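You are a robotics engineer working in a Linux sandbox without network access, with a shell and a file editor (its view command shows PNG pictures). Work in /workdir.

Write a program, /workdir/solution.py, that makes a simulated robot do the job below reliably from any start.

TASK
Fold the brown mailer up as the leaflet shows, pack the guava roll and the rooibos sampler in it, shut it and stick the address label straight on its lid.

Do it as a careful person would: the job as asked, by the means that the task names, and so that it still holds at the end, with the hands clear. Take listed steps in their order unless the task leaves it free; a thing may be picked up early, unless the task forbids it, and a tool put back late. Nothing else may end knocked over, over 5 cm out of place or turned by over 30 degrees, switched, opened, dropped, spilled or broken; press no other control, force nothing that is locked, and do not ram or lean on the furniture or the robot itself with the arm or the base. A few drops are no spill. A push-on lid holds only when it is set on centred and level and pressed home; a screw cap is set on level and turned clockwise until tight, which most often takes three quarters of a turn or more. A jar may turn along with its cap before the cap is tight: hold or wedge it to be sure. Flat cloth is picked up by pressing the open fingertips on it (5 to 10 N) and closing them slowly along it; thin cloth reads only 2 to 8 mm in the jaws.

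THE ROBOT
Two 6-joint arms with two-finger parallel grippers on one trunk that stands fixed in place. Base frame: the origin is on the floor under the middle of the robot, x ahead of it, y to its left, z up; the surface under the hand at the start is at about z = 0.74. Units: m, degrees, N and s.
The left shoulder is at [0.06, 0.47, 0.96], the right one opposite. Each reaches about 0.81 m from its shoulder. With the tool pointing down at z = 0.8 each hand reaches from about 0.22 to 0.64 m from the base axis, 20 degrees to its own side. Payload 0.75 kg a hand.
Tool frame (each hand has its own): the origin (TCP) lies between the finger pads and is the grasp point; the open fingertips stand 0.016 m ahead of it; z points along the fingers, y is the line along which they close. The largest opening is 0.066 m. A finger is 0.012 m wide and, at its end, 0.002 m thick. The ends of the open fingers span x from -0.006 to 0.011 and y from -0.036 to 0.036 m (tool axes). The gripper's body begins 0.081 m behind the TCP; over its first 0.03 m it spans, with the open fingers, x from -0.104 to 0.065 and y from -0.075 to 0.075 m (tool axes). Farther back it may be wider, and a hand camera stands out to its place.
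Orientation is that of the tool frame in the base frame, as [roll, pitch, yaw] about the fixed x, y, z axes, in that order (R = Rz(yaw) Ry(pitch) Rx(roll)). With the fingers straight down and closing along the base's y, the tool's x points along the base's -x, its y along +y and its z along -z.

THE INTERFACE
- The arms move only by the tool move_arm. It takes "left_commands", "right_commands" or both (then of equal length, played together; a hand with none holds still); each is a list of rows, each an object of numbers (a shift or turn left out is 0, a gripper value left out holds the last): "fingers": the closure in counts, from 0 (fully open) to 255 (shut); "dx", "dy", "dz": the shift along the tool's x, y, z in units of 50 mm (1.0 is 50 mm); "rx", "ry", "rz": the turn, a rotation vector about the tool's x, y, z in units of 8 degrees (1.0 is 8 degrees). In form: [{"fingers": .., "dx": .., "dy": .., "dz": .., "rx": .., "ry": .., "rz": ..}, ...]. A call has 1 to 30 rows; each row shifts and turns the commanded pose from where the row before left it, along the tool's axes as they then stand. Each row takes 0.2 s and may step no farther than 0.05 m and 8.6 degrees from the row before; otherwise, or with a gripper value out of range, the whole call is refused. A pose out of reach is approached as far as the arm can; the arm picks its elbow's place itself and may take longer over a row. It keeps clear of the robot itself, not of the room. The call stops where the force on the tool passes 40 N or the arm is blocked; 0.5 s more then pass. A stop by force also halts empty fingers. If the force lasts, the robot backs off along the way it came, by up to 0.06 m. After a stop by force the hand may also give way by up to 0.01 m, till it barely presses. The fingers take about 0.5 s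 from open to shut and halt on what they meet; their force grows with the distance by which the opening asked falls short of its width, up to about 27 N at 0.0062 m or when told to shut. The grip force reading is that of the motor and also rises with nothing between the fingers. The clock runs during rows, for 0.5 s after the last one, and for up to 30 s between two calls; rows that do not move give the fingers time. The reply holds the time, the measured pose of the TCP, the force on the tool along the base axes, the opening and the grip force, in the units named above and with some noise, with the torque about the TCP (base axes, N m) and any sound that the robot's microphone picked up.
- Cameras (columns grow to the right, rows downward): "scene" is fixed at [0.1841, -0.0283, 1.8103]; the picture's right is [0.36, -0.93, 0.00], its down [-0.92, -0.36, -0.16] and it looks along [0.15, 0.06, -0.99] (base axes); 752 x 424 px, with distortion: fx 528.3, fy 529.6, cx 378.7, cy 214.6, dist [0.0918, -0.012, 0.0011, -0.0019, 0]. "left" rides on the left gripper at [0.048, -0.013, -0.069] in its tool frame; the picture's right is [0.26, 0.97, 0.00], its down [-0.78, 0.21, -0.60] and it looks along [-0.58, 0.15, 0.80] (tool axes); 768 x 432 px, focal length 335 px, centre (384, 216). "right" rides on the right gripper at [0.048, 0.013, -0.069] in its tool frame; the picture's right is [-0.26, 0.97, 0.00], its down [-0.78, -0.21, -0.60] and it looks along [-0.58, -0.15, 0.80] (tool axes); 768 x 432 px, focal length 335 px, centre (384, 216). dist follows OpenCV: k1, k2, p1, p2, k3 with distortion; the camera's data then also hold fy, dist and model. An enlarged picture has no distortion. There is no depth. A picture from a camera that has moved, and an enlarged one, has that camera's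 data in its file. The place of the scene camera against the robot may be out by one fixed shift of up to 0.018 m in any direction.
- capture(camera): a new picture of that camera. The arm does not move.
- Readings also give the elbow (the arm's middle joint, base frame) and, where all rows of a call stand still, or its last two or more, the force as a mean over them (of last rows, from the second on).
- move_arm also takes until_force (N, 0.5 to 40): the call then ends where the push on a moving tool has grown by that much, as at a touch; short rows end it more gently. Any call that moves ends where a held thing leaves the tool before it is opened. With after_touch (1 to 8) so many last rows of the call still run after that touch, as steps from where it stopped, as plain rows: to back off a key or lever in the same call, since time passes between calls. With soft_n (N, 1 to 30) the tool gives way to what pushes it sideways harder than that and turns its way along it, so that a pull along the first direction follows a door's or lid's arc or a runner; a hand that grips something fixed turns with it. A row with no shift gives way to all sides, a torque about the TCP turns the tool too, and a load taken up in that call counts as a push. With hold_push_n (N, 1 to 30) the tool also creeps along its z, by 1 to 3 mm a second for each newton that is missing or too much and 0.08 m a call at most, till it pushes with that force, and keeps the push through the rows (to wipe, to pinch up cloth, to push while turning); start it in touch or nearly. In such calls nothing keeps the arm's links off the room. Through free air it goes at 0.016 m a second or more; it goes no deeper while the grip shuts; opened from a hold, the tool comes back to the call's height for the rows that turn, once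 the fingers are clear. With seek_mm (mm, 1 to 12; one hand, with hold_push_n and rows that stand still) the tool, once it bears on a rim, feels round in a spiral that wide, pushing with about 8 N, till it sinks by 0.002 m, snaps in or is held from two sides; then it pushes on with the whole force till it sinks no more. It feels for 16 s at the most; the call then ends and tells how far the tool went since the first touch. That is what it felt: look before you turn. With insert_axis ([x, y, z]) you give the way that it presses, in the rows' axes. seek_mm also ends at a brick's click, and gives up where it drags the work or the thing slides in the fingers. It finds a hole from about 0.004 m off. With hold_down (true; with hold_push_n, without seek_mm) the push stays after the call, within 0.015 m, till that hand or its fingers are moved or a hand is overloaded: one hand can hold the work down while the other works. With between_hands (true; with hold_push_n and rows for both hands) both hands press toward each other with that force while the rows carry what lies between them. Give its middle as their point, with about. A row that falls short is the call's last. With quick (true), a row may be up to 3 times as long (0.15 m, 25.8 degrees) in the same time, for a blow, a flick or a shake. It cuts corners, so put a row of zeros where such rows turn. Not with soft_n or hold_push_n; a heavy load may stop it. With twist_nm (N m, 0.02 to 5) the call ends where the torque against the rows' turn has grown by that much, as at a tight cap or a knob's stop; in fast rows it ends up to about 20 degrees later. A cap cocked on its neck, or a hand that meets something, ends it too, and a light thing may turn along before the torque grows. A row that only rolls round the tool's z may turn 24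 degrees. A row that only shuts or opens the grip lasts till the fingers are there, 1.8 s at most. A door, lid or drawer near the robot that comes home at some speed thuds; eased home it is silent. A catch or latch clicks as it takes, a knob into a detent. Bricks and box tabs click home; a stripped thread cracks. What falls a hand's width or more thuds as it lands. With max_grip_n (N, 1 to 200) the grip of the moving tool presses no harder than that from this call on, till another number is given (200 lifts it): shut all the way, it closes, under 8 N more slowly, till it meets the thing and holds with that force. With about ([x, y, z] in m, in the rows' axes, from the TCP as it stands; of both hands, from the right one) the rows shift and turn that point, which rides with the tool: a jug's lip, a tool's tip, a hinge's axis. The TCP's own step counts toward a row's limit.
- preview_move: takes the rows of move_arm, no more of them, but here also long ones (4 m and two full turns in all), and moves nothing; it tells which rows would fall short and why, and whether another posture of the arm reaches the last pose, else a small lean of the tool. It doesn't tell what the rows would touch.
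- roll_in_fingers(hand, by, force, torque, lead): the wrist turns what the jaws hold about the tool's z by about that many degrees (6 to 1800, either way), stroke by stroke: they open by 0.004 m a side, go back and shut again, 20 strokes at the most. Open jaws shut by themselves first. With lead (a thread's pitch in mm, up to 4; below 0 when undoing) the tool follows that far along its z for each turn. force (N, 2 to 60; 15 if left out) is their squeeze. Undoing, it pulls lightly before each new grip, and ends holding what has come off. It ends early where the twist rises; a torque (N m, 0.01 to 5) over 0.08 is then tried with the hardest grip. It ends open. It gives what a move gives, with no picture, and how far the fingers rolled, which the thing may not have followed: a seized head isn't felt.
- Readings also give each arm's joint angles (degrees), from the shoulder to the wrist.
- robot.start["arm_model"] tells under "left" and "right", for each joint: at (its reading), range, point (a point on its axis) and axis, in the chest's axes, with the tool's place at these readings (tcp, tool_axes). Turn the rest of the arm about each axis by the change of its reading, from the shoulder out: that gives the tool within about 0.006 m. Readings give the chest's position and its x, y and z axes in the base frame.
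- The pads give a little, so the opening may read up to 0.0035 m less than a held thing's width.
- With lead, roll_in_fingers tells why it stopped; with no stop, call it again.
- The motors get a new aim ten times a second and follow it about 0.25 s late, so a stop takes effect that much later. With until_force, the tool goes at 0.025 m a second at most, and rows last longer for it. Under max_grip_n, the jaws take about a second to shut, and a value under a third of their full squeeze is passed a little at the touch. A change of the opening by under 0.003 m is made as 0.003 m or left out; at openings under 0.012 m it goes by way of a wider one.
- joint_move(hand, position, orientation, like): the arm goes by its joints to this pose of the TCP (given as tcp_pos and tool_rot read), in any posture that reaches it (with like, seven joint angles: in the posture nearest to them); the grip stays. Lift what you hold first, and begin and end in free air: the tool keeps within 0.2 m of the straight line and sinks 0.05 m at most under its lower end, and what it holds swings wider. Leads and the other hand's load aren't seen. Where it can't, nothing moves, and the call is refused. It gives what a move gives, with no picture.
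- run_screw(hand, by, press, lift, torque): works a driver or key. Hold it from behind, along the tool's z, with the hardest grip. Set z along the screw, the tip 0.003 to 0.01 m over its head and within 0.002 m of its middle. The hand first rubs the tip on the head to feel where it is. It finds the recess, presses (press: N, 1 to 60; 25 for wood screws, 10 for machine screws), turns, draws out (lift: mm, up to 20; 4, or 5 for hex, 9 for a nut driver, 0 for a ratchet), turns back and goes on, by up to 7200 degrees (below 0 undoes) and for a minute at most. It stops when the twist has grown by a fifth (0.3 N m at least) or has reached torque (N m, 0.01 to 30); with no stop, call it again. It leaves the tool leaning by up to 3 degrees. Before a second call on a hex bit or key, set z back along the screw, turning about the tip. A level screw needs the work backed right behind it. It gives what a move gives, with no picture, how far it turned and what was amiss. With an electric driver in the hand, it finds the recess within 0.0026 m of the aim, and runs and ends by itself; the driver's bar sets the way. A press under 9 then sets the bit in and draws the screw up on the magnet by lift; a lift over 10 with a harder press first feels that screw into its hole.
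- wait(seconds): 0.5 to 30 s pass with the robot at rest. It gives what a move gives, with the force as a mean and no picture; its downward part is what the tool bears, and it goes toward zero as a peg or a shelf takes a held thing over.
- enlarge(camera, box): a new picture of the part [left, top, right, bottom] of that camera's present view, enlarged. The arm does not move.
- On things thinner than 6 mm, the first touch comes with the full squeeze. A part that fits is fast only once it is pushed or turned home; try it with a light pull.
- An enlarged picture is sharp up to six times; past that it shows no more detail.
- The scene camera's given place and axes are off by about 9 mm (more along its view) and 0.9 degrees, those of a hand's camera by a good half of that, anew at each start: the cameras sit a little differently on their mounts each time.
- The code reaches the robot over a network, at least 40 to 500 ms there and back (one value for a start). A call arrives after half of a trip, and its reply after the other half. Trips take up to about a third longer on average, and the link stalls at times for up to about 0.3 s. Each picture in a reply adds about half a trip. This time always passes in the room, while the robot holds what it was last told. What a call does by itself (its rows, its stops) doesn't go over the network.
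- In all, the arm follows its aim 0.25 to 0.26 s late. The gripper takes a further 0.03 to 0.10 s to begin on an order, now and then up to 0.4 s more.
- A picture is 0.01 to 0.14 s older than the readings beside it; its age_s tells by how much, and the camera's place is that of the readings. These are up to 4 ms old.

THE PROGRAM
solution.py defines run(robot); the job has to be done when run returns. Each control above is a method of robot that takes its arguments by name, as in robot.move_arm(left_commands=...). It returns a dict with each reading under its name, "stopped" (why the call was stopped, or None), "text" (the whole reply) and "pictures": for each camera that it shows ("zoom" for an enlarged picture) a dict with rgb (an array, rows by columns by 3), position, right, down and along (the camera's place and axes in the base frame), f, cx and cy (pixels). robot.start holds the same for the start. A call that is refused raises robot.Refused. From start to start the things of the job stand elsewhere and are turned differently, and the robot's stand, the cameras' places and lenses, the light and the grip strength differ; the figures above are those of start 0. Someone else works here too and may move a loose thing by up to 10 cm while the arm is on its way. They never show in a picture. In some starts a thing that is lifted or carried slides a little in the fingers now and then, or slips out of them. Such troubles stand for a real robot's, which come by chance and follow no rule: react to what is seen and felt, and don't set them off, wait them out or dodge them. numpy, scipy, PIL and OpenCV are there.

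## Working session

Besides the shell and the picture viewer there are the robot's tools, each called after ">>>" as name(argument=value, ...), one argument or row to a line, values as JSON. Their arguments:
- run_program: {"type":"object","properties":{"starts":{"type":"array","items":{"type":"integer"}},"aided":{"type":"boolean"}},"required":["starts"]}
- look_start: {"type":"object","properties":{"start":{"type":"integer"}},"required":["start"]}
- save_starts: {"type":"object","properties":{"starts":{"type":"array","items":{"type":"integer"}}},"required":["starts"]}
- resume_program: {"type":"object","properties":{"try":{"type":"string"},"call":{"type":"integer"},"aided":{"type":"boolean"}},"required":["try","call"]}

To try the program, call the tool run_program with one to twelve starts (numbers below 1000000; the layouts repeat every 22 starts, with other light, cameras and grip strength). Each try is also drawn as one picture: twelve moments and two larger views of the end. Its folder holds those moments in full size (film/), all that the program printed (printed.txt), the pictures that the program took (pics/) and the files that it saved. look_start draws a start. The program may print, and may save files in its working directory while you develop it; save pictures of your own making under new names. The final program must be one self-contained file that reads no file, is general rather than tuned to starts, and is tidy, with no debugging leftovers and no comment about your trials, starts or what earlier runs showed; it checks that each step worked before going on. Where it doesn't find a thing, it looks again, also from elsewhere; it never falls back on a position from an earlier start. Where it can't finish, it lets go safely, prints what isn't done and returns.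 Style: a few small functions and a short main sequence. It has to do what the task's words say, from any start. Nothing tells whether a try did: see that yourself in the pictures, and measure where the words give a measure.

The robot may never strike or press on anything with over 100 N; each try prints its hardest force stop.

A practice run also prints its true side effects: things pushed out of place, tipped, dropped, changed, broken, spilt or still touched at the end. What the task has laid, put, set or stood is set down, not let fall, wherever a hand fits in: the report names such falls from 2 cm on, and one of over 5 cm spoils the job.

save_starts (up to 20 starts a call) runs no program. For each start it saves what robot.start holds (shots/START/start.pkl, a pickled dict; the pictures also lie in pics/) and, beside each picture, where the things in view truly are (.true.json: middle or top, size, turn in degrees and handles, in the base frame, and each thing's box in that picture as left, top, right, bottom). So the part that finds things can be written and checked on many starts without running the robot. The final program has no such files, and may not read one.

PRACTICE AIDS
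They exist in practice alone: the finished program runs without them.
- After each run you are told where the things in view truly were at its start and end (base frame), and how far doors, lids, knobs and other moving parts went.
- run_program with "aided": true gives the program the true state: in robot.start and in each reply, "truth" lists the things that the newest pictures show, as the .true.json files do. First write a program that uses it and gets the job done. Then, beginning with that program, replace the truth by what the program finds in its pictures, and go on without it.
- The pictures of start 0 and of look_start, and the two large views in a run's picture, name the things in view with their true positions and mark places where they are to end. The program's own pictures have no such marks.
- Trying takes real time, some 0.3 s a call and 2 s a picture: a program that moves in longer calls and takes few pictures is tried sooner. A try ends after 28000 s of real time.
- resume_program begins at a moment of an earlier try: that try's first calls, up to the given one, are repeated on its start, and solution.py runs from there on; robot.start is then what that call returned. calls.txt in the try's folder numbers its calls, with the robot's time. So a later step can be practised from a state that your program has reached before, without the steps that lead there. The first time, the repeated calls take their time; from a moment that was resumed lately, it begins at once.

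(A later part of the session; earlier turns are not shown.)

```bash
cd /workdir && cat src/f_bench.py src/z_main.py
```

```text
# ---------------------------------------------------------------- the bench

def inward(side, azimuth, tilt):
    """Level jaws leaning in from one side of the mailer; a positive azimuth points toward its back."""
    return level_jaws(90 + side * (90 - azimuth), tilt)


def stance(side, u, v, w, azimuth, tilt, roll):
    return tip_at((side * u, v, w), inward(side, azimuth, tilt) @ spin(Z * side * roll))


AHEAD = flat_pose(330, 0, -90)
PARKED = (500, -60, 270, 70, 0, 0)
STANDBY = (255, -20, 160, 10, 10, 0)
LOOKOUTS = [(400, -90, 270, 55, 0, 0), (480, 20, 250, 0, 0, 0), (300, -60, 230, 100, 0, 0), (200, -20, 230, 30, 0, 0)]
FIRST_SURVEY = [(150, 40, 190, 0, 0, 0), (30, -40, 120, 0, 15, -90), (30, 60, 110, 2, 35, 90),
                (110, 80, 175, 0, 72, 180), (170, -10, 100, 20, 10, 0)]
SECOND_SURVEY = [(170, 120, 110, -15, 20, 0), (90, 130, 130, 0, 0, 68), (110, 120, 170, 0, 68, 170),
                 (50, 10, 140, 60, 35, 180), (60, 30, 90, 10, 10, -80), (200, 40, 70, 5, 25, 0)]


def clearance(points, at, room):
    """How far the points stay out of some rectangles (u, u, v, v) round a mailer at that pose."""
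    u, v, _ = carry(inverse(at), points).T
    return min(np.max([u0 - u, u - u1, v0 - v, v - v1], 0).min() for u0, u1, v0, v1 in room)


class Thing:
    """A loose thing: the hand on whose side it lies, its parts (looks, solids) and the turns it may have."""

    def __init__(self, name, side, parts, turns):
        self.name, self.side, self.parts, self.turns = name, side, parts, turns

    def rim(self, at):
        """Points round its footprint."""
        T, outline, _ = self.parts[-1][1][0]
        points = np.linspace(outline, np.roll(outline, 1, 0), 8).reshape(-1, 2)
        return carry(at @ T, np.c_[points, np.zeros(len(points))])


class Bench(Rig):
    """The arms and what is known of the things before them. Poses are in the mailer's frame unless one is given."""

    def __init__(self, robot):
        super().__init__(robot)
        self.cameras = {name: View(picture, np.ones(3, np.float32)) for name, picture in robot.start["pictures"].items()}
        self.scene = self.cameras["scene"]
        for side, arm in self.arms.items():
            arm.mount = arm.told_mount = inverse(self.read_pose(side)) @ self.cameras[arm.name].pose
        self.box = AHEAD
        self.angles = {}
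        self.places = {}
        self.sightings, self.blanks = [], []

    def go(self, ways, frame=None, **options):
        ways = {side: way if isinstance(way, list) else [way] for side, way in ways.items()}
        self.move({side: [self.in_world(end, frame) for end in way] for side, way in ways.items()}, **options)

    def guide(self, ways, **options):
        """Like go, for jaws that are astride something which may lose touch with them."""
        for ends in zip(*ways.values()):
            for _ in range(3):
                with suppress(Slip):
                    self.go(dict(zip(ways, ends)), **options)
                    break

    def fly(self, ends, frame=None):
        self.swing({side: self.in_world(end, frame) for side, end in ends.items()})

    def in_world(self, end, frame):
        return moved(self.box if frame is None else frame, end)

    def press(self, side, point, R, force, gap=0):
        """Sets the fingertips gently on a point and leaves them pressing there; returns the push that this takes."""
        at, push = tip_at(point + Z, R), 0 * Z
        self.go({side: [(pose(11 * Z - 35 * R[:, 2]) @ at, gap), pose(8 * Z) @ at]})
        self.settle(side, 3)
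        self.go({side: at}, stride=3)
        for _ in range(5):
            lacking = force - self.read(side, "wrist_force")[2]
            if abs(lacking) < 3 and push.any():
                break
            push = push - Z * min(lacking, 12)
            self.go({side: at}, push=push)
        return push

    def rub_up(self, side, before, beyond, rising, inward):
        """Slides a finger pad along the table into a flap's edge and, pushing on, lifts that edge by friction."""
        self.go({side: pose(10 * Z) @ before}, rest=1)
        self.settle(side)
        self.go({side: pose(-2 * Z) @ before}, stride=4)
        self.go({side: pose(-2 * Z) @ beyond}, stride=6)
        off = carry(inverse(self.box) @ self.where(side), TIP) - carry(rising[0], TIP)
        self.go({side: [pose(off * (X + Y)) @ T for T in rising[1:]]}, stride=5, push=8 * self.box[:3, :3] @ inward)

    def lift(self, side, height):
        self.move({side: [pose(Z * height) @ self.arms[side].goal]})

    def expect_grip(self, side, least, most, what):
        if not least < self.opening(side) < most:
            raise Trouble(f"the fingers do not have {what}")

    def stand_by(self, *sides):
        self.fly({side: (stance(side, *STANDBY), OPEN) for side in sides}, flat_pose(*self.box[:2, 3], -90))

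    def let_go(self, side):
        """Eases off, frees whatever the hand holds and draws it back along its fingers."""
        arm = self.arms[side]
        self.move({side: [arm.goal]})
        if arm.gap < self.opening(side) - 1:
            self.jaws(side, min(OPEN, self.opening(side) + 25), max_grip_n=200)
        if carry(arm.goal, TIP)[2] < 150:
            self.move({side: [arm.goal @ pose(-75 * Z)]}, stride=15)
        self.stand_by(side)

    def hand_view(self, side):
        arm = self.arms[side]
        view = View(self.robot.capture(camera=arm.name)["pictures"][arm.name], self.cameras[arm.name].gain)
        view.pose = self.where(side) @ arm.mount
        return view

    def scene_view(self, at, length, width):
        """The scene camera's picture of so much of the table round `at`."""
        corners = self.scene.project(carry(at, vec(length, width, 200) / 2 * list(product((-1, 1), (-1, 1), (0, 1)))))
        size = vec(*self.scene.rgb.shape[1::-1])
        low = np.clip(corners.min(0), 0, size - 60)
        box = [int(edge) for edge in (*low, *np.clip(corners.max(0), low + 60, size))]
        view = View(self.robot.enlarge(camera="scene", box=box)["pictures"]["zoom"], self.scene.gain)
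        view.pose = self.scene.pose
        return view

    def spot_blank(self):
        view = self.scene_view(AHEAD @ pose(95 * Y), 720, 560)
        balance([view])
        at = search([view], [(card_looks, BLANK)], AHEAD, (150, 250), range(-70, 71, 4), 10)
        at, seen = refine([view], card_looks, BLANK, at)
        if seen < 0.15:
            raise Trouble("the mailer is not to be seen")
        return view, at

    def survey(self, stances):
        """Calibrates arms and cameras on the flat blank, by looking at it from several sides."""
        self.fly({side: (stance(side, *PARKED), OPEN) for side in SIDES}, AHEAD)
        _, self.box = self.spot_blank()
        shots = []
        for side in SIDES:
            for numbers in stances:
                self.fly({side: stance(side, *numbers)}, pose(Y * self.box[1, 3] / 3) @ AHEAD)
                shots.append((side, self.hand_view(side), self.arms[side].solve(self.read_pose(side))))
            balance([view for s, view, _ in shots if s == side])
            self.fly({side: stance(side, *PARKED)}, AHEAD)
        view, at = self.spot_blank()
        if apart(at, self.box) > 5:
            raise Trouble("the mailer has been moved")
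        self.calibrate(shots)
        self.scene.pose = self.box @ sight_camera([view], card_looks, BLANK, at, (15, 0.8))[0]

    def calibrate(self, shots):
        self.blanks.append(self.box)
        for rough in (True, False):
            fresh = []
            for side, view, q in shots:
                view.pose, near = self.arms[side].true_pose(q) @ self.arms[side].mount, self.blanks[-1]
                if rough and not self.sightings:
                    near = search([view], [(card_looks, BLANK)], near, (70, 70), range(-9, 10, 3), 7)
                sighting = sight_blank(view, near, reaches=(14, 10, 6, 4, 2) if rough else (5, 3, 2, 1.5))
                fresh.append((side, q, len(self.blanks) - 1, *sighting))
            self.blanks, misfits = adjust(self.arms, self.sightings + fresh, self.blanks)
            for side, arm in self.arms.items():
                arm.tip_rays = sight_fingers([view for s, view, _ in shots if s == side], arm.mount)
                arm.goal = self.where(side)
        if np.percentile(misfits, 85) > 5:
            raise Trouble("the cameras do not agree on the mailer")
        self.sightings += fresh
        self.box = self.blanks[-1]

    def look(self, states=()):
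        """Updates the mailer's pose and the angles of its creases; states are ways in which some of them may stand."""
        views = [self.hand_view(side) for side in SIDES] + [self.scene_view(self.box @ pose(50 * Y), 560, 460)]
        for span, turns in ((24, range(-6, 7, 3)), (140, range(-40, 41, 4))):
            near = search(views, [(card_looks, mailer_solids(self.angles))], self.box, (span, span), turns, 6)
            box, angles, seen = fit_mailer(views, near, self.angles, states)
            if seen > 0.5:
                self.box, self.angles = box, angles
                return seen
        raise Trouble("the mailer is not to be made out")

    def spot(self, thing, around, span, *more_views):
        """Tells whether the thing is seen within span of that pose, and notes its place if so."""
        views = [self.hand_view(thing.side), *more_views]
        at, seen = refine(views, *thing.parts[0], search(views, thing.parts, around, span, thing.turns, 6))
        if seen > 0.45:
            self.places[thing] = at
        return seen > 0.45

    def find(self, thing):
        """Looks for a thing all over its hand's side of the table, from one place after another."""
        half = AHEAD @ pose((thing.side * 260, 80, 0))
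        for numbers in LOOKOUTS:
            self.fly({thing.side: (stance(thing.side, *numbers), OPEN)}, AHEAD)
            if self.spot(thing, half, (230, 350), self.scene_view(half, 760, 540)):
                return self.places[thing]
        raise Trouble(f"the {thing.name} is not to be seen")

    def clear_place(self, x, least, most, room):
        """A place for the mailer, at x and a y between the limits, where nothing lies in the room that it needs."""
        rims = np.vstack([thing.rim(at) for thing, at in self.places.items()])

        def merit(y):
            return min(clearance(rims, flat_pose(x, y, -90), room), 20) - abs(y - (least + most) / 2) / 20

        return flat_pose(x, max(range(least, most + 1, 5), key=merit), -90)

    def shove(self, side, point, way, lean):
        """Pushes with shut fingers at a point (in the world) by the vector `way`, the hand leaning ahead of them."""
        ahead, across = unit(way), np.cross(Z, way)
        R = tool_axes(-Z * cos(lean) - ahead * sin(lean), across * (across @ (self.arms[side].shoulder - point)))
        behind, after = (tip_at(point - ahead * gap, R) for gap in (10 + lean / 3, 5 + lean / 5))
        self.swing({side: (pose(110 * Z) @ behind, 0)})
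        self.move({side: [pose(20 * Z) @ behind]}, stride=15, rest=1)
        self.settle(side)
        self.move({side: [behind, pose(way) @ after]}, stride=4, rest=1)
        self.move({side: [pose(way - 10 * ahead) @ after, pose(way - 10 * ahead + 110 * Z) @ after]})
# ---------------------------------------------------------------- the job

def make_room(b):
    """Finds the loose things, and pushes a pack aside where it lies in the way of the folding."""
    b.find(LABEL)
    for thing in (GUAVA, ROOIBOS):
        rim = thing.rim(b.find(thing))
        free = [aside for aside in range(0, 300, 5)
                if all(clearance(rim + aside * Y, flat_pose(x, y, -90), room) > 3
                       for x, y, _, room in (FLAT_STAGE, SIDE_STAGE[LEFT]))]
        if free and free[0] > 0:
            shove_pack(b, thing, (free[0] + 15) * Y)


STEPS = [
    ("find the mailer", Bench.survey, FIRST_SURVEY),
    ("find the other things and make room", make_room),
    ("lay the mailer square", square_up),
    ("measure the mailer", Bench.survey, SECOND_SURVEY),
    ("raise the back wall", raise_back_wall),
    ("raise the front wall", raise_front_wall),
    ("fold the left side", fold_side, LEFT),
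    ("make room on the right", shift, SIDE_STAGE[RIGHT]),
    ("fold the right side", fold_side, RIGHT),
    ("set the tray between the hands", shift, PACKING_STAGE),
    ("pack the guava roll", pack, GUAVA, 40, 9, 3, 19),
    ("pack the rooibos sampler", pack, ROOIBOS, 46, 16, 20, 23),
    ("fold the flap and the wings", fold_lid_edges),
    ("shut the lid", shut_lid),
    ("stick the label on", stick_label),
]


def attempt(b, what, step, *details):
    """Tries a step up to four times, with the hands drawn clear after each failure."""
    for _ in range(4):
        try:
            step(b, *details)
            return True
        except (Trouble, b.robot.Refused) as trouble:
            print(f"Trying to {what}: {trouble}")
        for side in SIDES:
            with suppress(Trouble, b.robot.Refused):
                b.let_go(side)
    return False


def run(robot):
    bench = Bench(robot)
    for done, step in enumerate(STEPS):
        if not attempt(bench, *step):
            print("Not done:", "; ".join(what for what, *_ in STEPS[done:]))
            return
    print("The mailer is folded, packed, shut and labelled.")
```

```bash
cd /workdir && cat src/g_folding.py
```

```text
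# ---------------------------------------------------------------- folding the tray
# For each stage: the mailer's x, the y within the arms' reach, and the room (u, u, v, v) that it and the hands need.

FLAT_STAGE = (320, -60, 70, [(-220, 235, -60, 60), (-145, 145, -118, 118), (-200, 135, 160, 210)])
SIDE_STAGE = {LEFT: (422, -60, 70, [(-250, 222, -60, 80), (-145, 145, -118, 60)]),
              RIGHT: (395, -40, 110, [(-100, 275, -80, 100)])}
PACKING_STAGE = (395, -35, 70, [(-140, 215, -60, 130), (-185, 255, 20, 90)])
FRONT_WALL, BACK_WALL, LEFT_WING = ("wall", FRONT), ("wall", BACK), ("wing", LEFT)


def any_angle(panel):
    return [{panel: angle} for angle in range(0, 121, 8)]


def arc(crease, out, angle, radius, under=0):
    """The point on, or so far under, a panel that lay flat along `out` and is raised by the angle."""
    return vec(*crease) + (out * cos(angle) + Z * sin(angle)) * radius + (out * sin(angle) - Z * cos(angle)) * under


def square_up(b):
    """Drags the flat blank square to the robot, with a fingertip of each hand on it."""
    _, b.box = b.spot_blank()
    goal, skew = b.clear_place(*FLAT_STAGE), wrap(yaw_of(b.box) + 90)
    spots = {s: vec(s * 116, 84 if s * skew < 10 else 15, 3) for s in SIDES}
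    hands = {s: AHEAD[:3, :3] @ inward(s, 10, 16) for s in SIDES}

    def on_blank(s, at, height=1):
        return tip_at(carry(at, spots[s] + height * Z), hands[s])

    b.swing({s: (on_blank(s, b.box, 110), 0) for s in SIDES})
    pushes = {s: b.press(s, spots[s], b.box[:3, :3].T @ hands[s], 12) for s in SIDES}
    b.move({s: [on_blank(s, between(b.box, goal, k / 4)) for k in (1, 2, 3, 4)] for s in SIDES}, push=pushes, stride=10)
    for _ in range(2):
        lag = {s: (carry(goal, spots[s]) - carry(b.where(s), TIP)) * (X + Y) for s in SIDES}
        b.move({s: [pose(lag[s]) @ b.arms[s].goal] for s in SIDES}, push=pushes, stride=4)
    b.move({s: [pose(3 * Z) @ b.where(s), pose(90 * Z) @ b.where(s)] for s in SIDES})
    b.box = goal
    b.stand_by(*SIDES)
    _, b.box = b.spot_blank()
    if apart(b.box, goal) > 14:
        raise Trouble("the mailer did not come along")


def wing_grip(wall, lid, wing, slant, out=25):
    """The left hand pinching the left wing, with back wall and lid at these slopes and the wing at this angle."""
    along, face = vec(0, cos(lid), sin(lid)), vec(0, -sin(lid), cos(lid))
    outward = face * sin(wing) - X * cos(wing)
    point = arc((-82.3, 56.6, 1.5), Y, wall, 59) + 70 * along + out * outward
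    return tip_at(point, tool_axes(-outward * cos(slant) - along * sin(slant), along))


def pinch_flat_wing(b):
    """Rubs the left wing's edge up, gets a finger under it and pinches it."""
    def at_edge(angle, radius, R):
        return tip_at(arc((-82.3, 182, 1.5), -X, angle, radius), R, OPEN, -X)

    def rubbing(angle, radius):
        tilt = min(2 + 0.6 * angle, 28)
        return pose(-3 * Y) @ at_edge(angle, radius, spin(X * (16 - 0.6 * tilt)) @ stacked_jaws(0, tilt, -Y))

    b.fly({RIGHT: (tip_at((35, 185, 110), level_jaws(150, 40)), 0)})
    b.press(RIGHT, (35, 185, 4), level_jaws(150, 40), 18)
    b.angles.update({BACK_WALL: 0, "lid": 0})
    b.look()
    b.fly({LEFT: pose(90 * Z) @ rubbing(0, 62)})
    b.rub_up(LEFT, rubbing(0, 62), rubbing(0, 38), [rubbing(angle, 49) for angle in (0, 4, 12, 20, 30)], X)
    b.go({LEFT: [rubbing(45, 38), rubbing(60, 42), rubbing(35, 68)]}, stride=8)
    b.lift(LEFT, 60)
    R = stacked_jaws(6, 52, Y)
    b.fly({LEFT: pose(70 * Z) @ at_edge(15, 68, R)})
    b.go({LEFT: [at_edge(15, 68, R), at_edge(4, 62, R)]})
    b.go({LEFT: [at_edge(*place, R) for place in ((2, 42), (15, 40), (28, 36), (40, 26))]}, stride=6)
    b.go({LEFT: (wing_grip(0, 0, 45, -4), 0)}, stride=11, rest=2)
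    b.expect_grip(LEFT, 1, 8, "the wing")
    b.lift(RIGHT, 50)


def crease_front_wall(b):
    """Holds the front wall down and tips the rest up by the wing, which leaves the wall's edge off the table."""
    def tipped(angle, wing, slant):
        return turned_about(vec(0, -56.6, 1.5), X * angle) @ wing_grip(0, 0, wing, slant)

    b.fly({RIGHT: (tip_at((-10, -72, 50), level_jaws(-90, 7)), 0)})
    b.press(RIGHT, (-10, -72, 3), level_jaws(-90, 7), 21)
    b.go({LEFT: [tipped(*numbers) for numbers in ((8, 36, 0), (18, 20, 7), (30, 5, 10), (40, 0, 10), (50, 0, 10))]},
         stride=15)
    b.wait(4)
    b.go({LEFT: [tipped(35, 3, 10), tipped(22, 20, 8)]})
    b.lift(RIGHT, 50)
    b.box = flat_pose(FLAT_STAGE[0] + 25, b.box[1, 3], -90)
    b.go({LEFT: [tipped(22, 20, 8), wing_grip(12, 12, 38, 3)]}, stride=20)
    b.stand_by(RIGHT)
    b.angles.update({FRONT_WALL: 20, BACK_WALL: 10, "lid": 0, LEFT_WING: 38})
    b.look()


def raise_back_wall(b):
    """Folds the back wall far over by the wing, so that it springs back to about upright."""
    b.look(any_angle(BACK_WALL))
    pinch_flat_wing(b)
    crease_front_wall(b)
    b.fly({RIGHT: (tip_at((200, 0, 100), level_jaws(0, 0)), OPEN)})
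    b.press(RIGHT, (200, 0, 3), level_jaws(0, 0), 27, OPEN)
    b.go({LEFT: [wing_grip(30, 27, 27, 10), wing_grip(60, 56, 6, 14)]}, stride=15)
    for wall in (90, 120):
        b.go({LEFT: [wing_grip(wall - less, wall - less - 4, -4, 14) for less in (15, 0)]}, stride=15)
        b.angles.update({BACK_WALL: wall - 4, LEFT_WING: -4})
        b.look()
    b.go({LEFT: [wing_grip(137, 131, -8, 14), wing_grip(152, 144, -8, 14)]}, stride=15)
    b.wait(30)
    b.expect_grip(LEFT, 1, 8, "the wing")
    upright = wing_grip(86, 86, 6, 14)
    b.go({LEFT: [wing_grip(wall, wall - 4, -4, 14) for wall in (140, 120, 105)] + [upright]})
    b.lift(RIGHT, 110)
    b.stand_by(RIGHT)
    b.go({LEFT: pose(15 * Z) @ upright})
    b.box = b.clear_place(*SIDE_STAGE[LEFT])
    b.go({LEFT: pose(15 * Z) @ upright}, stride=20)
    b.go({LEFT: upright}, stride=6, rest=2)
    b.angles.update({BACK_WALL: 84, LEFT_WING: 8})
    b.let_go(LEFT)
    b.look(any_angle(BACK_WALL))
    if b.angles[BACK_WALL] < 65:
        raise Trouble("the back wall does not stand")


def raise_front_wall(b):
    """Gets a finger under the front wall and folds it far over."""
    def under(angle, radius, raised=0):
        return tip_at(arc((-52, -56.6, 1.5 + raised), -Y, angle, radius, 1.5), stacked_jaws(112, 33, X), OPEN, -Y)

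    b.fly({LEFT: (tip_at((-160, 10, 70), level_jaws(0, 45)), 0)})
    b.press(LEFT, (-104, 18, 3), level_jaws(0, 45), 27)
    b.look()
    b.fly({RIGHT: under(10, 66, 70)})
    b.go({RIGHT: under(8, 66)})
    b.go({RIGHT: under(7, 50)}, stride=6)
    b.go({RIGHT: [under(angle, 47) for angle in (30, 60, 90, 120, 140, 150)]}, stride=8)
    b.wait(30)
    b.go({RIGHT: [under(125, 48), under(100, 52), under(75, 56), under(70, 90)]}, stride=12)
    b.angles[FRONT_WALL] = 85
    b.stand_by(RIGHT)
    b.let_go(LEFT)
    b.look(any_angle(FRONT_WALL))
    if b.angles[FRONT_WALL] < 60:
        raise Trouble("the front wall does not stand")


def wall_grip(side, height=28, v=-18):
    return tip_at((side * 90, v, height), stacked_jaws(0, 0, Y))


def grip_wall(b, side):
    b.fly({side: (wall_grip(side, 95), 40)})
    b.go({side: wall_grip(side)})
    b.jaws(side, 0)
    b.expect_grip(side, 4, 14, "the side wall")


def shift(b, stage):
    """Carries the mailer by its left wall to a clear place for this stage."""
    b.look()
    goal = b.clear_place(*stage)
    grip_wall(b, LEFT)
    b.go({LEFT: wall_grip(LEFT, 36)})
    b.box = goal
    b.go({LEFT: wall_grip(LEFT, 36)}, stride=20, swing=4)
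    b.go({LEFT: wall_grip(LEFT)}, stride=4, rest=1)
    b.let_go(LEFT)
    b.look()
    if apart(b.box, goal) > 22:
        raise Trouble("the mailer did not come along")


def steady(b, side):
    """Holds the mailer down with one hand: by that side's wall once it stands, else by the floor."""
    if ("outer", side) in b.angles:
        grip_wall(b, side)
        b.go({side: wall_grip(side, 27)}, push=-8 * Z, rest=2)
    else:
        R = stacked_jaws(90 + 78 * side, 14, Y)
        b.fly({side: (tip_at((side * 85, -12, 90), R), 0)})
        b.press(side, (side * 60, -12, 3), R, 20)
    b.look()


EAR_SWEEP = {BACK: [(-20, -12, 48, 12), (20, -7, 50, 13), (55, 4, 52, 16), (90, 5, 52, 19), (125, 9, 52, 16),
                    (155, 14, 52, 12)],
             FRONT: [(-20, 12, 44, 11), (20, 12, 44, 12), (55, 12, 46, 16), (90, 8, 46, 19), (125, 0, 46, 16),
                     (155, -12, 48, 12)]}


def fold_ears(b, side):
    """Sweeps both ears of one side far in, low down where their walls do not yield."""
    def behind(end, angle, azimuth, tilt, height):
        offset = spin(-Z * side * end * angle) @ vec(side * 44, end * 5, 0)
        return tip_at(vec(side * 90, end * 57.5, height) + offset, inward(side, azimuth, tilt))

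    clear = tip_at((side * 165, 0, 80), inward(side, 5, 46))
    b.fly({side: (clear, 0)})
    for end in (BACK, FRONT):
        sweep = [behind(end, *numbers) for numbers in EAR_SWEEP[end]]
        b.go({side: [pose((side * 25, 0, 62)) @ sweep[0], sweep[0]]}, rest=1)
        b.settle(side)
        b.go({side: sweep[1:]}, stride=10)
        b.wait(8)
        b.go({side: [sweep[4], sweep[3], pose((side * 25, 0, 10)) @ sweep[3], clear]}, stride=15)
        b.angles["ear", side, end] = 92


def straighten_walls(b, side):
    """Pushes the back and front walls past upright, which makes up for what they have sunk."""
    R = inward(side, -15, 52)
    outside, behind, over = (tip_at((side * u, v, 124), R) for u, v in ((165, 105), (112, 105), (112, 48)))
    b.go({side: [outside, behind]})
    b.go({side: over}, stride=10)
    b.go({side: [behind, outside]})
    R = inward(side, 8, 24)
    outside, before, over = (tip_at((side * u, v, w), R) for u, v, w in ((140, -85, 80), (78, -80, 48), (78, -55, 48)))
    b.go({side: [outside, before]})
    b.go({side: over}, stride=6)
    b.go({side: [before, outside]})


def on_side(side, outer, inner, radius, tilt, sunk=0, leading=False):
    """A fingertip under the inner side wall, with the outer wall raised and the inner one bent by these angles."""
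    out = X * side
    top = arc(arc((side * 93.3, -8, 1.5 - sunk), out, outer, 59.1), out, outer + min(90, 0.7 * inner), 6.8)
    point = arc(top, out, outer + inner, radius, 1.5)
    gap = min(OPEN, (96 - side * point[0]) / cos(tilt)) if inner > 60 else OPEN
    return tip_at(point, stacked_jaws(90 + side * (90 - 0.6 * tilt), tilt, Y), gap, -out if leading else out), gap


def raise_side(b, side):
    """Rubs the side's edge up and folds the side upright."""
    def at(angle, radius):
        return on_side(side, angle, 0, radius, min(6 + angle / 4, 14))[0]

    b.fly({side: (at(35, 90), OPEN)})
    b.go({side: at(9, 71)})
    b.rub_up(side, at(0.3, 70), at(0.3, 45), [at(angle, 57) for angle in (0, 2, 8, 16)], -side * X)
    b.go({side: [at(25, 48), at(45, 48), at(70, 47), at(94, 44)]}, stride=10)
    b.wait(2)
    b.go({side: [at(60, 50), at(36, 64), at(40, 95)]}, stride=15)
    b.look(any_angle(("outer", side)))


def rolled(side, outer):
    """A rolled side wall, which has sprung half open unless its outer wall is upright."""
    return {("outer", side): outer, ("top", side): 85 if outer > 80 else 53, ("inner", side): 95 if outer > 80 else 47}


def straddle_side(b, side):
    """Pushes the raised side upright with one finger and bends its inner wall down over the ears with the other."""
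    def at(*numbers):
        return on_side(side, *numbers, leading=True)

    def outside(u, w, gap=55):
        return tip_at((side * u, -8, w), stacked_jaws(90 + side * 70, 25, Y), gap, side * X), gap

    if ("inner", side) in b.angles:
        b.fly({side: outside(156, 100)})
        b.go({side: [outside(156, 28), outside(138, 37), outside(118, 47), outside(97, 50, OPEN)]}, stride=10)
    else:
        b.go({side: [moved(pose((side * 15, 0, height)), at(36, 0, 64, 14)) for height in (45, 0)]})
        b.go({side: [at(50, 0, 50, 15), at(70, 0, 46, 20), at(90, 0, 42, 25), at(90, 30, 40, 25), at(90, 60, 38, 25, 2)]},
             stride=9)
    b.angles.update(rolled(side, 48))
    b.guide({side: [at(90, inner, 38, tilt, 5) for inner, tilt in ((90, 20), (115, 12), (140, 5))]}, stride=8)


def squeeze_side(b, side):
    """Squeezes the inner wall home, low down and rising so that its tabs clear the floor, and strokes it down."""
    def at(gap, height):
        return pose(-side * X * max(gap / 2 - 6, 0)) @ wall_grip(side, height, -8), gap

    for rise in (2, 4, 6):
        b.guide({side: [at(36, 6)]}, stride=8)
        b.guide({side: [at(gap, 7 + k * rise) for k, gap in enumerate((26, 20, 12, 0))]}, stride=3, rest=1)
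        if b.opening(side) < 12:
            break
    b.expect_grip(side, 5, 12, "the side wall squeezed shut")
    b.jaws(side, 0, max_grip_n=9)
    b.guide({side: [at(0, 6)]}, stride=3)
    b.guide({side: [at(0, 6)]}, push=-15 * Z, rest=2)
    b.move({side: [b.where(side)]}, push=-4 * Z)
    b.move({side: [(b.where(side), gap) for gap in (16, 30)]}, max_grip_n=200)
    b.angles.update(rolled(side, 90))
    b.lift(side, 85)


def lock_side(b, side):
    """Presses on top of a side wall till its tabs click."""
    for force in (23, 30):
        b.press(side, (side * 88.5, -8, 62), stacked_jaws(0, 0, Y), force)
        b.lift(side, 40)
        if b.clicks:
            return


def fold_side(b, side):
    outer, outcomes = ("outer", side), [rolled(side, angle) for angle in (15, 32, 48, 64, 90)]
    b.look(outcomes if ("inner", side) in b.angles else ())
    steady(b, -side)
    if outer not in b.angles:
        fold_ears(b, side)
    if b.angles.get(outer, 0) < 80:
        straighten_walls(b, side)
        for _ in range(4):
            if b.angles.get(outer, 0) < 25 and ("inner", side) not in b.angles:
                raise_side(b, side)
        if b.angles[outer] < 25:
            raise Trouble("the side does not come up")
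        b.clicks = 0
        straddle_side(b, side)
        squeeze_side(b, side)
    lock_side(b, side)
    b.stand_by(side)
    b.let_go(-side)
    b.look(outcomes)
    if b.angles[outer] < 80 or not b.clicks:
        raise Trouble("its tabs have not clicked home")
```

```bash
cd /workdir && cat src/h_packing.py src/i_label.py; cat dev2.py stub.py
```

```text
# ---------------------------------------------------------------- packing and shutting

GUAVA = Thing("guava roll", LEFT, [(green_looks, block(125, 40, 0, 17))], range(0, 180, 6))
ROOIBOS = Thing("rooibos sampler", LEFT, [(red_looks, block(95, 46, 0, 18))], range(0, 180, 6))


def shove_pack(b, thing, way):
    at, half = b.places[thing], thing.rim(np.eye(4)).max(0)[:2]
    radius = 1 / np.max(np.abs(unit(way) @ at[:3, :2]) / half)
    b.shove(LEFT, at[:3, 3] - unit(way) * (radius + 4) + 9 * Z, way, 28)
    return b.find(thing)


def pick_up(b, thing, width):
    """Takes a pack by its long sides, looking at it again on the way down."""
    at = b.find(thing)
    if at[0, 3] < BODY_FRONT + 75:
        way = unit(X + at[:3, 1] * at[0, 1])
        at = shove_pack(b, thing, way / way[0] * (BODY_FRONT + 92 - at[0, 3]))
    camera_side = at[:3, 0] * np.sign(at[:3, 0] @ (b.arms[LEFT].shoulder - at[:3, 3]))

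    def over(back, height):
        along = b.places[thing][:3, 0] * np.sign(b.places[thing][:3, 0] @ camera_side)
        return tip_at(b.places[thing][:3, 3] + back * along + height * Z, tool_axes(-Z, along))

    for back, height in ((50, 120), (10, 45)):
        b.swing({LEFT: over(back, height)})
        at = b.places[thing]
        if not b.spot(thing, at, (30, 30)):
            raise Trouble(f"the {thing.name} has been moved")
    b.move({LEFT: [over(0, 25)]}, rest=1)
    b.settle(LEFT)
    b.move({LEFT: [over(0, 6)]}, stride=6)
    b.jaws(LEFT, 0, max_grip_n=6)
    b.expect_grip(LEFT, width - 7, width + 5, f"the {thing.name}")


def pack(b, thing, width, v, level, tilt):
    """Lays a pack in the tray at this level, with the hand leaning clear of the lid."""
    b.look()
    pick_up(b, thing, width)
    b.lift(LEFT, 90)
    down = turned_about(vec(0, v - width / 2, level), X * tilt) @ tip_at((0, v, level + 6), tool_axes(-Z, -X))
    beside, above = (pose((u, front, 90 - level)) @ down for u, front in ((-130, -45), (0, -30)))
    b.move({LEFT: [tip_at(carry(b.box, (-250, -20, 96)), b.arms[LEFT].goal[:3, :3])]})
    b.fly({LEFT: beside})
    b.go({LEFT: above})
    b.go({LEFT: [pose((0, -14, 45)) @ down, pose((0, -3, 12)) @ down]}, stride=15, rest=1)
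    b.settle(LEFT)
    b.go({LEFT: down}, stride=4)
    b.expect_grip(LEFT, width - 7, width + 5, f"the {thing.name}")
    b.jaws(LEFT, width + 9, max_grip_n=200)
    b.go({LEFT: [pose((0, -8, 25)) @ down, above, (between(above, beside, 0.35), OPEN)]}, stride=15)
    packed = b.spot(thing, b.box @ pose(level * Z), (30, 30))
    b.go({LEFT: beside})
    b.stand_by(LEFT)
    if not packed:
        raise Trouble(f"the {thing.name} is not in the mailer")


def lid_frame(lid):
    """The lid's crease, with z along the lid when it has come so far forward from upright."""
    return pose((0, 56.6, 60.5), spin(X * lid))


def at_lid(side, u, front, gap, yaw=0, lid=0):
    """A hand reaching in from the side, its front finger so far before the lid."""
    dip = np.interp(u, (45, 70, 150), (10, 30, 40))
    R = spin(Z * side * yaw) @ tool_axes(-side * X * cos(dip) - Z * sin(dip), Z)
    return lid_frame(lid) @ tip_at((side * u, -front, 68), R, gap, -Y), gap


def at_wing(side, angle, gap, yaw=0, lid=0):
    return at_lid(side, 82.3 + 38 * cos(angle) + 2 * sin(angle), 38 * sin(angle) - 2 * cos(angle), gap, yaw, lid)


def fold_flap(b):
    """Holds the lid with the left hand and folds its flap far down with the right."""
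    def behind(angle, azimuth):
        return tip_at(arc((50, 56.6, 170), Y, 90 + angle, 42, 4), inward(RIGHT, azimuth, 58))

    b.fly({LEFT: at_lid(LEFT, 165, 14, 34), RIGHT: (pose((30, 15, 40)) @ behind(-20, -15), 0)})
    b.go({LEFT: at_lid(LEFT, 66, 14, 28)}, stride=15)
    b.jaws(LEFT, 0)
    b.expect_grip(LEFT, 1, 12, "the lid")
    b.go({RIGHT: behind(-20, -15)})
    b.go({RIGHT: [behind(*numbers) for numbers in ((20, -15), (55, -8), (90, 0), (120, 10), (150, 20))]}, stride=10)
    b.wait(8)
    b.go({RIGHT: [behind(120, 10), behind(85, 0), pose((100, 0, 15)) @ behind(85, 0)]})
    b.angles["flap"] = 85


def pinch_wing_flat(b, side):
    sweep = [(20, 45, 15), (55, 50, 10), (90, 50, 5), (120, 38), (150, 23), (176, 0)]
    b.go({side: at_wing(side, -25, 40, 15)})
    b.go({side: [at_wing(side, *numbers) for numbers in sweep]}, stride=8, rest=1)
    b.expect_grip(side, 4, 12, "the wing folded against the lid")


def fold_lid_edges(b):
    """Folds the flap and both wings, and creases the lid's hinge while the wings are held."""
    b.look()
    fold_flap(b)
    b.fly({RIGHT: at_lid(RIGHT, 160, -18, 40, 15)})
    pinch_wing_flat(b, RIGHT)
    b.jaws(LEFT, 28)
    b.go({LEFT: [at_lid(LEFT, 150, 14, 28), at_lid(LEFT, 150, -18, 40, 15)]})
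    pinch_wing_flat(b, LEFT)
    b.go({s: [at_wing(s, 176, 0, lid=lid) for lid in (15, 30, 45, 58)] for s in SIDES}, swing=4)
    b.wait(14)
    b.go({s: at_wing(s, 176, 0, lid=34) for s in SIDES}, swing=4)
    ease = [(150, 26), (120, 41), (90, 50), (70, 50)]
    b.go({s: [at_wing(s, *numbers, lid=34) for numbers in ease] + [at_lid(s, 150, 38, 50, lid=34)] for s in SIDES},
         stride=10)
    b.angles.update({"lid": 30, ("wing", LEFT): 102, ("wing", RIGHT): 102})
    b.stand_by(*SIDES)


def shut_lid(b):
    """Straddles the fold between lid and flap, steers the flap in behind the front wall and presses the lid home."""
    def astride(lid, lean, gap):
        R = spin(X * (lid + lean - 90)) @ inward(RIGHT, 0, 35)
        return tip_at(carry(lid_frame(lid), (15, 1.5, 59.5)), R, gap, Y), gap

    b.look()
    b.fly({RIGHT: moved(pose((100, 10, 30)), astride(22, 35, OPEN))})
    b.go({RIGHT: [moved(pose((0, 15, 25)), astride(22, 35, OPEN)), astride(22, 35, OPEN)]}, rest=1)
    b.settle(RIGHT)
    tuck = [(32, 30, OPEN), (45, 29, 62), (52, 36, 47), (60, 36, 47), (66, 36, 47), (72, 36, 47), (76, 14, OPEN),
            (84, 6, OPEN), (91, 0, OPEN)]
    for numbers in tuck:
        b.go({RIGHT: astride(*numbers)}, stride=5, swing=4)
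    b.go({RIGHT: astride(91, 0, OPEN)}, push=-15 * Z, rest=2)
    b.angles["lid"] = 90
    b.lift(RIGHT, 50)
    b.stand_by(RIGHT)
    b.look(any_angle("lid"))
    if b.angles["lid"] + b.angles[BACK_WALL] < 172:
        raise Trouble("the lid does not stay shut")
# ---------------------------------------------------------------- the label

LABEL = Thing("address label", RIGHT, [(white_looks, block(60, 82, 75, 75.2)),
                                       (dark_looks, placed(pose(42 * Y), block(120, 118, 0, 75)))], range(-48, 49, 6))


def label_grip(v, height, gap, pitch=72):
    """Fingers pitched down toward the label's front end, the nearer one's tip at v."""
    return tip_at((0, v, height), spin(-X * pitch) @ tool_axes(Y, X), gap, -Y), gap


def peel_label(b):
    """Turns up the end of the label that overhangs its feeder, pinches it and peels the label off."""
    at = b.find(LABEL)
    lacking = BODY_FRONT + 45 - carry(at, -41 * Y)[0]
    if lacking > 8:
        b.shove(RIGHT, carry(at, (-46, -17, 58)), at[:3, 1] * min(lacking + 12, 48), 0)
        at = b.find(LABEL)
    b.fly({RIGHT: moved(pose(40 * X), label_grip(-45, 135, OPEN))}, at)
    if not b.spot(LABEL, at, (30, 30)):
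        raise Trouble("the label has been moved")
    at = b.places[LABEL]
    b.go({RIGHT: [label_grip(-48, 95, 60), label_grip(-48, 75, 60)]}, at, stride=10, rest=1)
    b.settle(RIGHT)
    pinch = [(-48, 63, 60), (-38, 63, 60), (-33, 75, 50), (-29, 84, 30), (-28, 86, 0)]
    b.go({RIGHT: [label_grip(*numbers) for numbers in pinch]}, at, stride=3, rest=2)
    b.go({RIGHT: [label_grip(-18, 112, 0), label_grip(5, 160, 0)]}, at, stride=5)


def dab(b, places):
    """Presses the label onto the lid at these places along it."""
    R = inward(LEFT, -10, 35)
    for v in places:
        b.go({LEFT: tip_at((0, v, 70), R)}, stride=15)
        b.go({LEFT: tip_at((0, v, 60), R)}, stride=3, push=-5 * Z)
        b.go({LEFT: tip_at((0, v, 70), R)})


def stick_label(b):
    b.look()
    peel_label(b)
    b.go({RIGHT: label_grip(-22, 135, 0, 26)}, rest=1)
    b.settle(RIGHT)
    b.go({RIGHT: [label_grip(v, height, 0, 26) for v, height in ((-17, 92), (-20, 78), (-22, 66))]}, stride=3)
    b.fly({LEFT: (tip_at((-40, 30, 120), inward(LEFT, -10, 35)), 0)})
    dab(b, (34, 23, 12))
    b.go({RIGHT: label_grip(-22, 66, 16, 26)}, rest=1)
    b.go({RIGHT: [label_grip(-45, 70, 16, 26), label_grip(-62, 85, 16, 26)]}, stride=3)
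    b.lift(RIGHT, 70)
    b.stand_by(RIGHT)
    dab(b, (2, -8, -18, -27, -36))
    b.let_go(LEFT)
"""live harness for the integrated program: traces against truth (never used for control), checkpoints"""
import sys,pickle,os,traceback,time,types
sys.path.insert(0,'/workdir')
import build
TEXT=build.text(); open('sol.py','w').write(TEXT); sol=types.ModuleType('sol'); sys.modules['sol']=sol; exec(compile(TEXT,'sol.py','exec'),sol.__dict__)
from sol import *
np.set_printoptions(suppress=True,linewidth=200,precision=1)
SHORT={'right':'R','left':'L','front':'f','back':'b','outer':'o','inner':'i','wall':'W','ear':'E','top':'T','lid':'Lid','wing':'G','tuck':'Tuck','flap':''}
def nm(k): return k if isinstance(k,str) else k[0]+''.join(('L' if x<0 else 'R') if i==0 and k[0]!='wall' else ('f' if x<0 else 'b') for i,x in enumerate(k[1:]))
def I(v): return '('+','.join(f'{x:.0f}' for x in v)+')'
PREVIEW=True
class Proxy:
    def __init__(s,robot): s._r=robot; s.n=0; s.start=robot.start; s.Refused=robot.Refused; s.truth={}; s.note(robot.start); s.extra=''
    def note(s,r):
        s.seen=[t['name'] for t in r.get('truth',[])]
        for t in r.get('truth',[]): s.truth[t['name']]=dict(t,n=s.n)
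    def __getattr__(s,k):
        f=getattr(s._r,k)
        def g(**kw):
            s.n+=1; r=f(**kw)
            if k!='preview_move': s.note(r)
            if k=='move_arm': s.extra+=''.join(' >>'+l[:90] for l in r['text'].split('\n') if not l.startswith(('time','left','right','chest','stop')))+(f" STOP {r['stopped']}" if r['stopped'] else '')
            return r
        return g
def true_box(P):
    tr=P.truth; m=tr['brown mailer']; c=np.array(m['centre'][:2]); zs=[]
    for k,v in {' left outer wall':(-93.3,0),' right outer wall':(93.3,0),' front wall':(0,-56.6),' back wall':(0,56.6)}.items():
        t=tr.get('brown mailer'+k)
        if t and 'pivot' in t and t['n']>=P.n-3: zs.append(((np.array(t['pivot'][:2])-c)@[1,1j])*np.conj(complex(*v)))
    yaw=np.degrees(np.angle(sum(zs))) if zs else m['yaw']
    return flat_pose(*c*1000,yaw if abs(wrap(yaw-m['yaw']))<.8 else m['yaw'])
def site():
    fs=[f for f in traceback.extract_stack() if f.filename=='sol.py' and f.name not in('go','fly','move','swing','attempt','lift','play','jaws','wait')]
    return '>'.join(f'{f.name[:9]}:{f.lineno}' for f in fs[-1:])
class Dev(Bench):
    def log(s,*a):
        with open('trace.txt','a') as f: print(s.robot.n,*a,file=f)
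    def true_angles(s,age=0):
        o={}
        for k,t in s.robot.truth.items():
            if t['n']<s.robot.n-age or 'now' not in t or not k.startswith('brown'): continue
            w=k.split(); o[''.join(SHORT[x] for x in w[2:]).replace('LidG','G')]=round(t['now'])
        return o
    def say(s,sides):
        o=[]; B=inverse(s.box)
        for k in sides: o.append(f"{'LR'[k>0]}{I(carry(B@s.where(k),TIP))}e{I(carry(B@s.where(k),TIP)-carry(B@s.arms[k].goal,TIP))}F{I(B[:3,:3]@s.read(k,'wrist_force'))}g{s.opening(k):.1f}")
        if 'brown mailer' in s.robot.seen:
            m=s.robot.truth['brown mailer']; o.append('B'+I([*carry(B,np.array(m['centre'])*1000-TABLE),wrap(m['yaw']-yaw_of(s.box))])+(f"t{m['tilt']}" if m['tilt'] else ''))
        a={k:v for k,v in s.true_angles().items() if abs(v-s.last.get(k,0))>=3}; s.last.update(a)
        s.log(site(),*o,*[f'{k}={v}' for k,v in sorted(a.items())],s.robot.extra); s.robot.extra=''
    def play(s,rows,**k):
        if PREVIEW:
            r=s.robot.preview_move(**{s.arms[x].name+'_commands':rows[x][:30] for x in rows})
            if 'every row is in reach' not in r: s.robot.extra+=' SHORT '+r['text'][:300].replace('\n',' / ')
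        try: Bench.play(s,rows,**k)
        finally: s.say(rows); s.played=s.robot.n
    def move(s,*a,**k):
        try: Bench.move(s,*a,**k)
        finally: save(s,f'/{s.robot.n}')
    def wait(s,t): Bench.wait(s,t); s.say(())
    def keep(s,kind,views,**k):
        os.makedirs('looks',exist_ok=True)
        pickle.dump(dict(kind=kind,site=site(),views=[(cv2.imencode('.jpg',(v.rgb*v.gain).clip(0,255)[...,::-1].round().astype(np.uint8),[1,97,cv2.IMWRITE_JPEG_SAMPLING_FACTOR,cv2.IMWRITE_JPEG_SAMPLING_FACTOR_444])[1],v.pose,v.focal,v.centre) for v in views],truth=s.robot.truth,n=s.robot.n,hands={k:(s.where(k),s.opening(k)) for k in SIDES},**k),open(f'looks/{s.robot.n:04}.pkl','wb'))
    def hand_view(s,side): v=Bench.hand_view(s,side); s.recent=s.recent[-2:]+[v]; return v
    def scene_view(s,*a): v=Bench.scene_view(s,*a); s.recent=s.recent[-2:]+[v]; return v
    def look(s,*a,**k):
        before=s.box,dict(s.angles); t=time.process_time(); r=None
        try: r=Bench.look(s,*a,**k)
        finally:
            T=true_box(s.robot) if s.robot.truth else before[0]; s.keep('look',s.recent,before=before,after=(s.box,dict(s.angles)),args=a,true=T)
            s.log(site(),'LOOK',nudge_of(inverse(T)@s.box)[[0,1,5]],r and round(r,2),*[f'{nm(n)}={v:.0f}' for n,v in s.angles.items() if n[0] not in('ear','top')],'|',*[f'{k}={v}' for k,v in sorted(s.true_angles(3).items()) if abs(v)>2])
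        save(s,f'/{s.robot.n}'); return r
    def spot(s,thing,around,span,*more):
        r=Bench.spot(s,thing,around,span,*more); t=s.robot.truth.get(thing.name); s.keep('spot',[s.recent[-1],*more],thing=thing.name,around=around,span=span,at=s.places.get(thing) if r else None)
        s.log(site(),'SPOT',thing.name[:5],r,*([I([*s.places[thing][:2,3],yaw_of(s.places[thing])])] if r else []),*(['true',I([*np.array(t['centre'])*1000-TABLE,t['yaw'],t['tilt']])] if t else [])); return r
    def calibrate(s,shots):
        try: Bench.calibrate(s,shots)
        finally: s.keep('cal',[v for _,v,_ in shots],q=[(k,q) for k,_,q in shots],box=s.box)
        s.log('CAL',*(nudge_of(inverse(true_box(s.robot))@s.box)[[0,1,5]].round(1) if s.robot.truth else []),*[a.joint_errors[0] for a in s.arms.values()],MIS[-1])
MIS=[]; _adjust=sol.adjust
def adjust_(*a): r=_adjust(*a); MIS.append(r[1]); return r
sol.adjust=adjust_
THINGS={t.name:t for t in(GUAVA,ROOIBOS,LABEL)}
def save(b,k):
    os.makedirs('ck',exist_ok=True)
    d={x:y for x,y in b.__dict__.items() if x not in('robot','reply','recent','scene','cameras')}; d['gains']={k:v.gain for k,v in b.cameras.items()}; d['places']={t.name:p for t,p in b.places.items()}
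    pickle.dump((d,b.robot.n,b.robot.truth,{x:y for x,y in b.reply.items() if x not in('pictures','truth')},(b.scene.pose,b.scene.focal,b.scene.centre)),open(f'ck{k}.pkl','wb'))
def load(robot,path):
    d,n,tr,rp,sc=pickle.load(open(path,'rb')); b=Dev.__new__(Dev); b.__dict__.update(d); b.robot=Proxy(robot); b.robot.n=n; b.robot.truth=tr; b.reply=robot.start if 'left_joint angles' in robot.start else rp; b.places={THINGS[k]:p for k,p in b.places.items()}
    b.scene=View.__new__(View); b.scene.pose,b.scene.focal,b.scene.centre=sc; b.scene.rgb=np.zeros((424,752,3))
    b.cameras={k:b.scene if k=='scene' else View.__new__(View) for k in('scene','left','right')}
    for k,v in b.cameras.items(): v.gain=d.get('gains',{}).get(k,np.ones(3,np.float32))
    return b
def runner(last=99,resume=None,only=None,then=None):
    def run(robot):
        if resume: b=load(robot,f'/workdir/runs/{resume[0]}/ck{resume[1]}.pkl')
        else: b=Dev(Proxy(robot)); b.last={}
        b.recent=[]; sol.print=lambda *a:(print(b.robot.n,*a),b.log('!!',*a))
        if only: only(b)
        if only and then is None: return
        for k,step in enumerate(sol.STEPS):
            if k<(then if then is not None else resume[1] if resume else 0): continue
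            save(b,k); b.log(f'## {k} {step[0]} t={b.reply["time"]:.0f} box',I([*b.box[:2,3],yaw_of(b.box)]))
            if k>last: return
            if not attempt(b,*step): print('FAILED',k,step[0]); return
        print('DONE')
    return run
import sys; sys.path.insert(0,'/workdir')
from dev2 import *
run=runner()
```

```bash
cd /workdir && ls runs | tail -20 && cat summ.py tr.sh && python summ.py 070
```

```text
063_start122
063_start127
063_start129
064_start21
065_start110
065_start111
065_start112
065_start115
065_start122
065_start129
066_start115
067_start115
068_start115
069_start110
070_start110
070_start111
070_start112
070_start115
070_start122
070_start129
import sys,glob,re
for d in sorted(glob.glob(f'runs/{sys.argv[1]}_*')):
    L=open(d+'/trace.txt').read().split('\n'); s=int(d.split('start')[1]); out=[]; step=''
    for l in L:
        w=l.split()
        if '##' in w: step=w[2]
        elif '!!' in w: out.append(f"{w[0]}[{step}] "+re.sub(r'\(the readings.*?\)|; the commanded.*|the force on the tool passed its limit|stopped in ','',l.split(': ',1)[-1]))
        elif 'LOOK' in w:
            e=[float(x) for x in l.split('[')[1].split(']')[0].split()]; seen=l.split(']')[1].split()[0]
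            if max(abs(e[0]),abs(e[1]))>6 or abs(e[2])>1.5 or seen=='None' or float(seen)<.6: out.append(f'{w[0]}[{step}] LOOK{e} {seen}')
        elif 'thud' in l: out.append(f'{w[0]}[{step}] thud')
    print(f'== {s} (L{s%22}) step {step} n={L[-2].split()[0]}', open(d+'/printed.txt').read().strip().split('\n')[-1][:60] if glob.glob(d+'/printed.txt') else '')
    for o in out[:int(sys.argv[2]) if len(sys.argv)>2 else 9]: print('   ',o[:110])
#!/bin/sh
# tr.sh RUN START FROM TO
awk -v a=$3 -v b=$4 '$1>=a && $1<=b' /workdir/runs/$1_start$2/trace.txt | sed -e 's/(the readings[^)]*)//; s/; the commanded.*//; s/the force on the tool passed its limit//' | cut -c1-${5:-200}
== 110 (L0) step 10 n=814 FAILED 10 pack the guava roll
    81[2] the mailer did not come along
    200[4] the fingers do not have the wing
    702[10] the guava roll has been moved
    752[10] the guava roll is not in the mailer
    779[10] the guava roll is not to be seen
    806[10] the guava roll is not to be seen
== 111 (L1) step 8 n=721 FAILED 8 fold the right side
    489[8] row 17 (right hand):  at 40 N 
    565[8] LOOK[-1.1, 0.9, -0.2] 0.59
    605[8] LOOK[-1.6, 1.8, 0.2] 0.59
    625[8] the fingers do not have the side wall squeezed shut
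    667[8] the side does not come up
    707[8] the side does not come up
== 112 (L2) step 10 n=762 FAILED 10 pack the guava roll
    78[2] the mailer did not come along
    244[4] LOOK[-1.5, -0.1, -0.2] 0.59
    673[10] the guava roll is not in the mailer
    700[10] the guava roll is not to be seen
    727[10] the guava roll is not to be seen
    754[10] the guava roll is not to be seen
== 115 (L5) step 10 n=771 FAILED 10 pack the guava roll
    64[1] row 5 (left hand):  at 40 N 
    113[2] row 6 (right hand):  at 46 N 
    695[10] the guava roll has been moved
    718[10] the guava roll has been moved
    738[10] the guava roll has been moved
    761[10] the guava roll has been moved
== 122 (L12) step 10 n=755 FAILED 10 pack the guava roll
    643[10] the guava roll has been moved
    693[10] the guava roll is not in the mailer
    720[10] the guava roll is not to be seen
    747[10] the guava roll is not to be seen
== 129 (L19) step 8 n=664 FAILED 8 fold the right side
    192[4] LOOK[-2.3, -6.7, -0.0] 0.79
    211[4] LOOK[-2.8, -5.3, -0.7] 0.57
    242[4] LOOK[-1.0, -6.9, -0.1] 0.85
    255[5] LOOK[-1.1, -7.6, -0.2] 0.7
    277[5] LOOK[-0.8, -6.2, -0.2] 0.9
    280[6] LOOK[-0.9, -6.1, -0.2] 0.91
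    293[6] LOOK[-0.4, -6.4, -0.3] 0.73
    341[6] LOOK[0.0, -6.9, -0.1] 0.69
    398[6] LOOK[-0.7, -6.5, -0.0] 0.99
```

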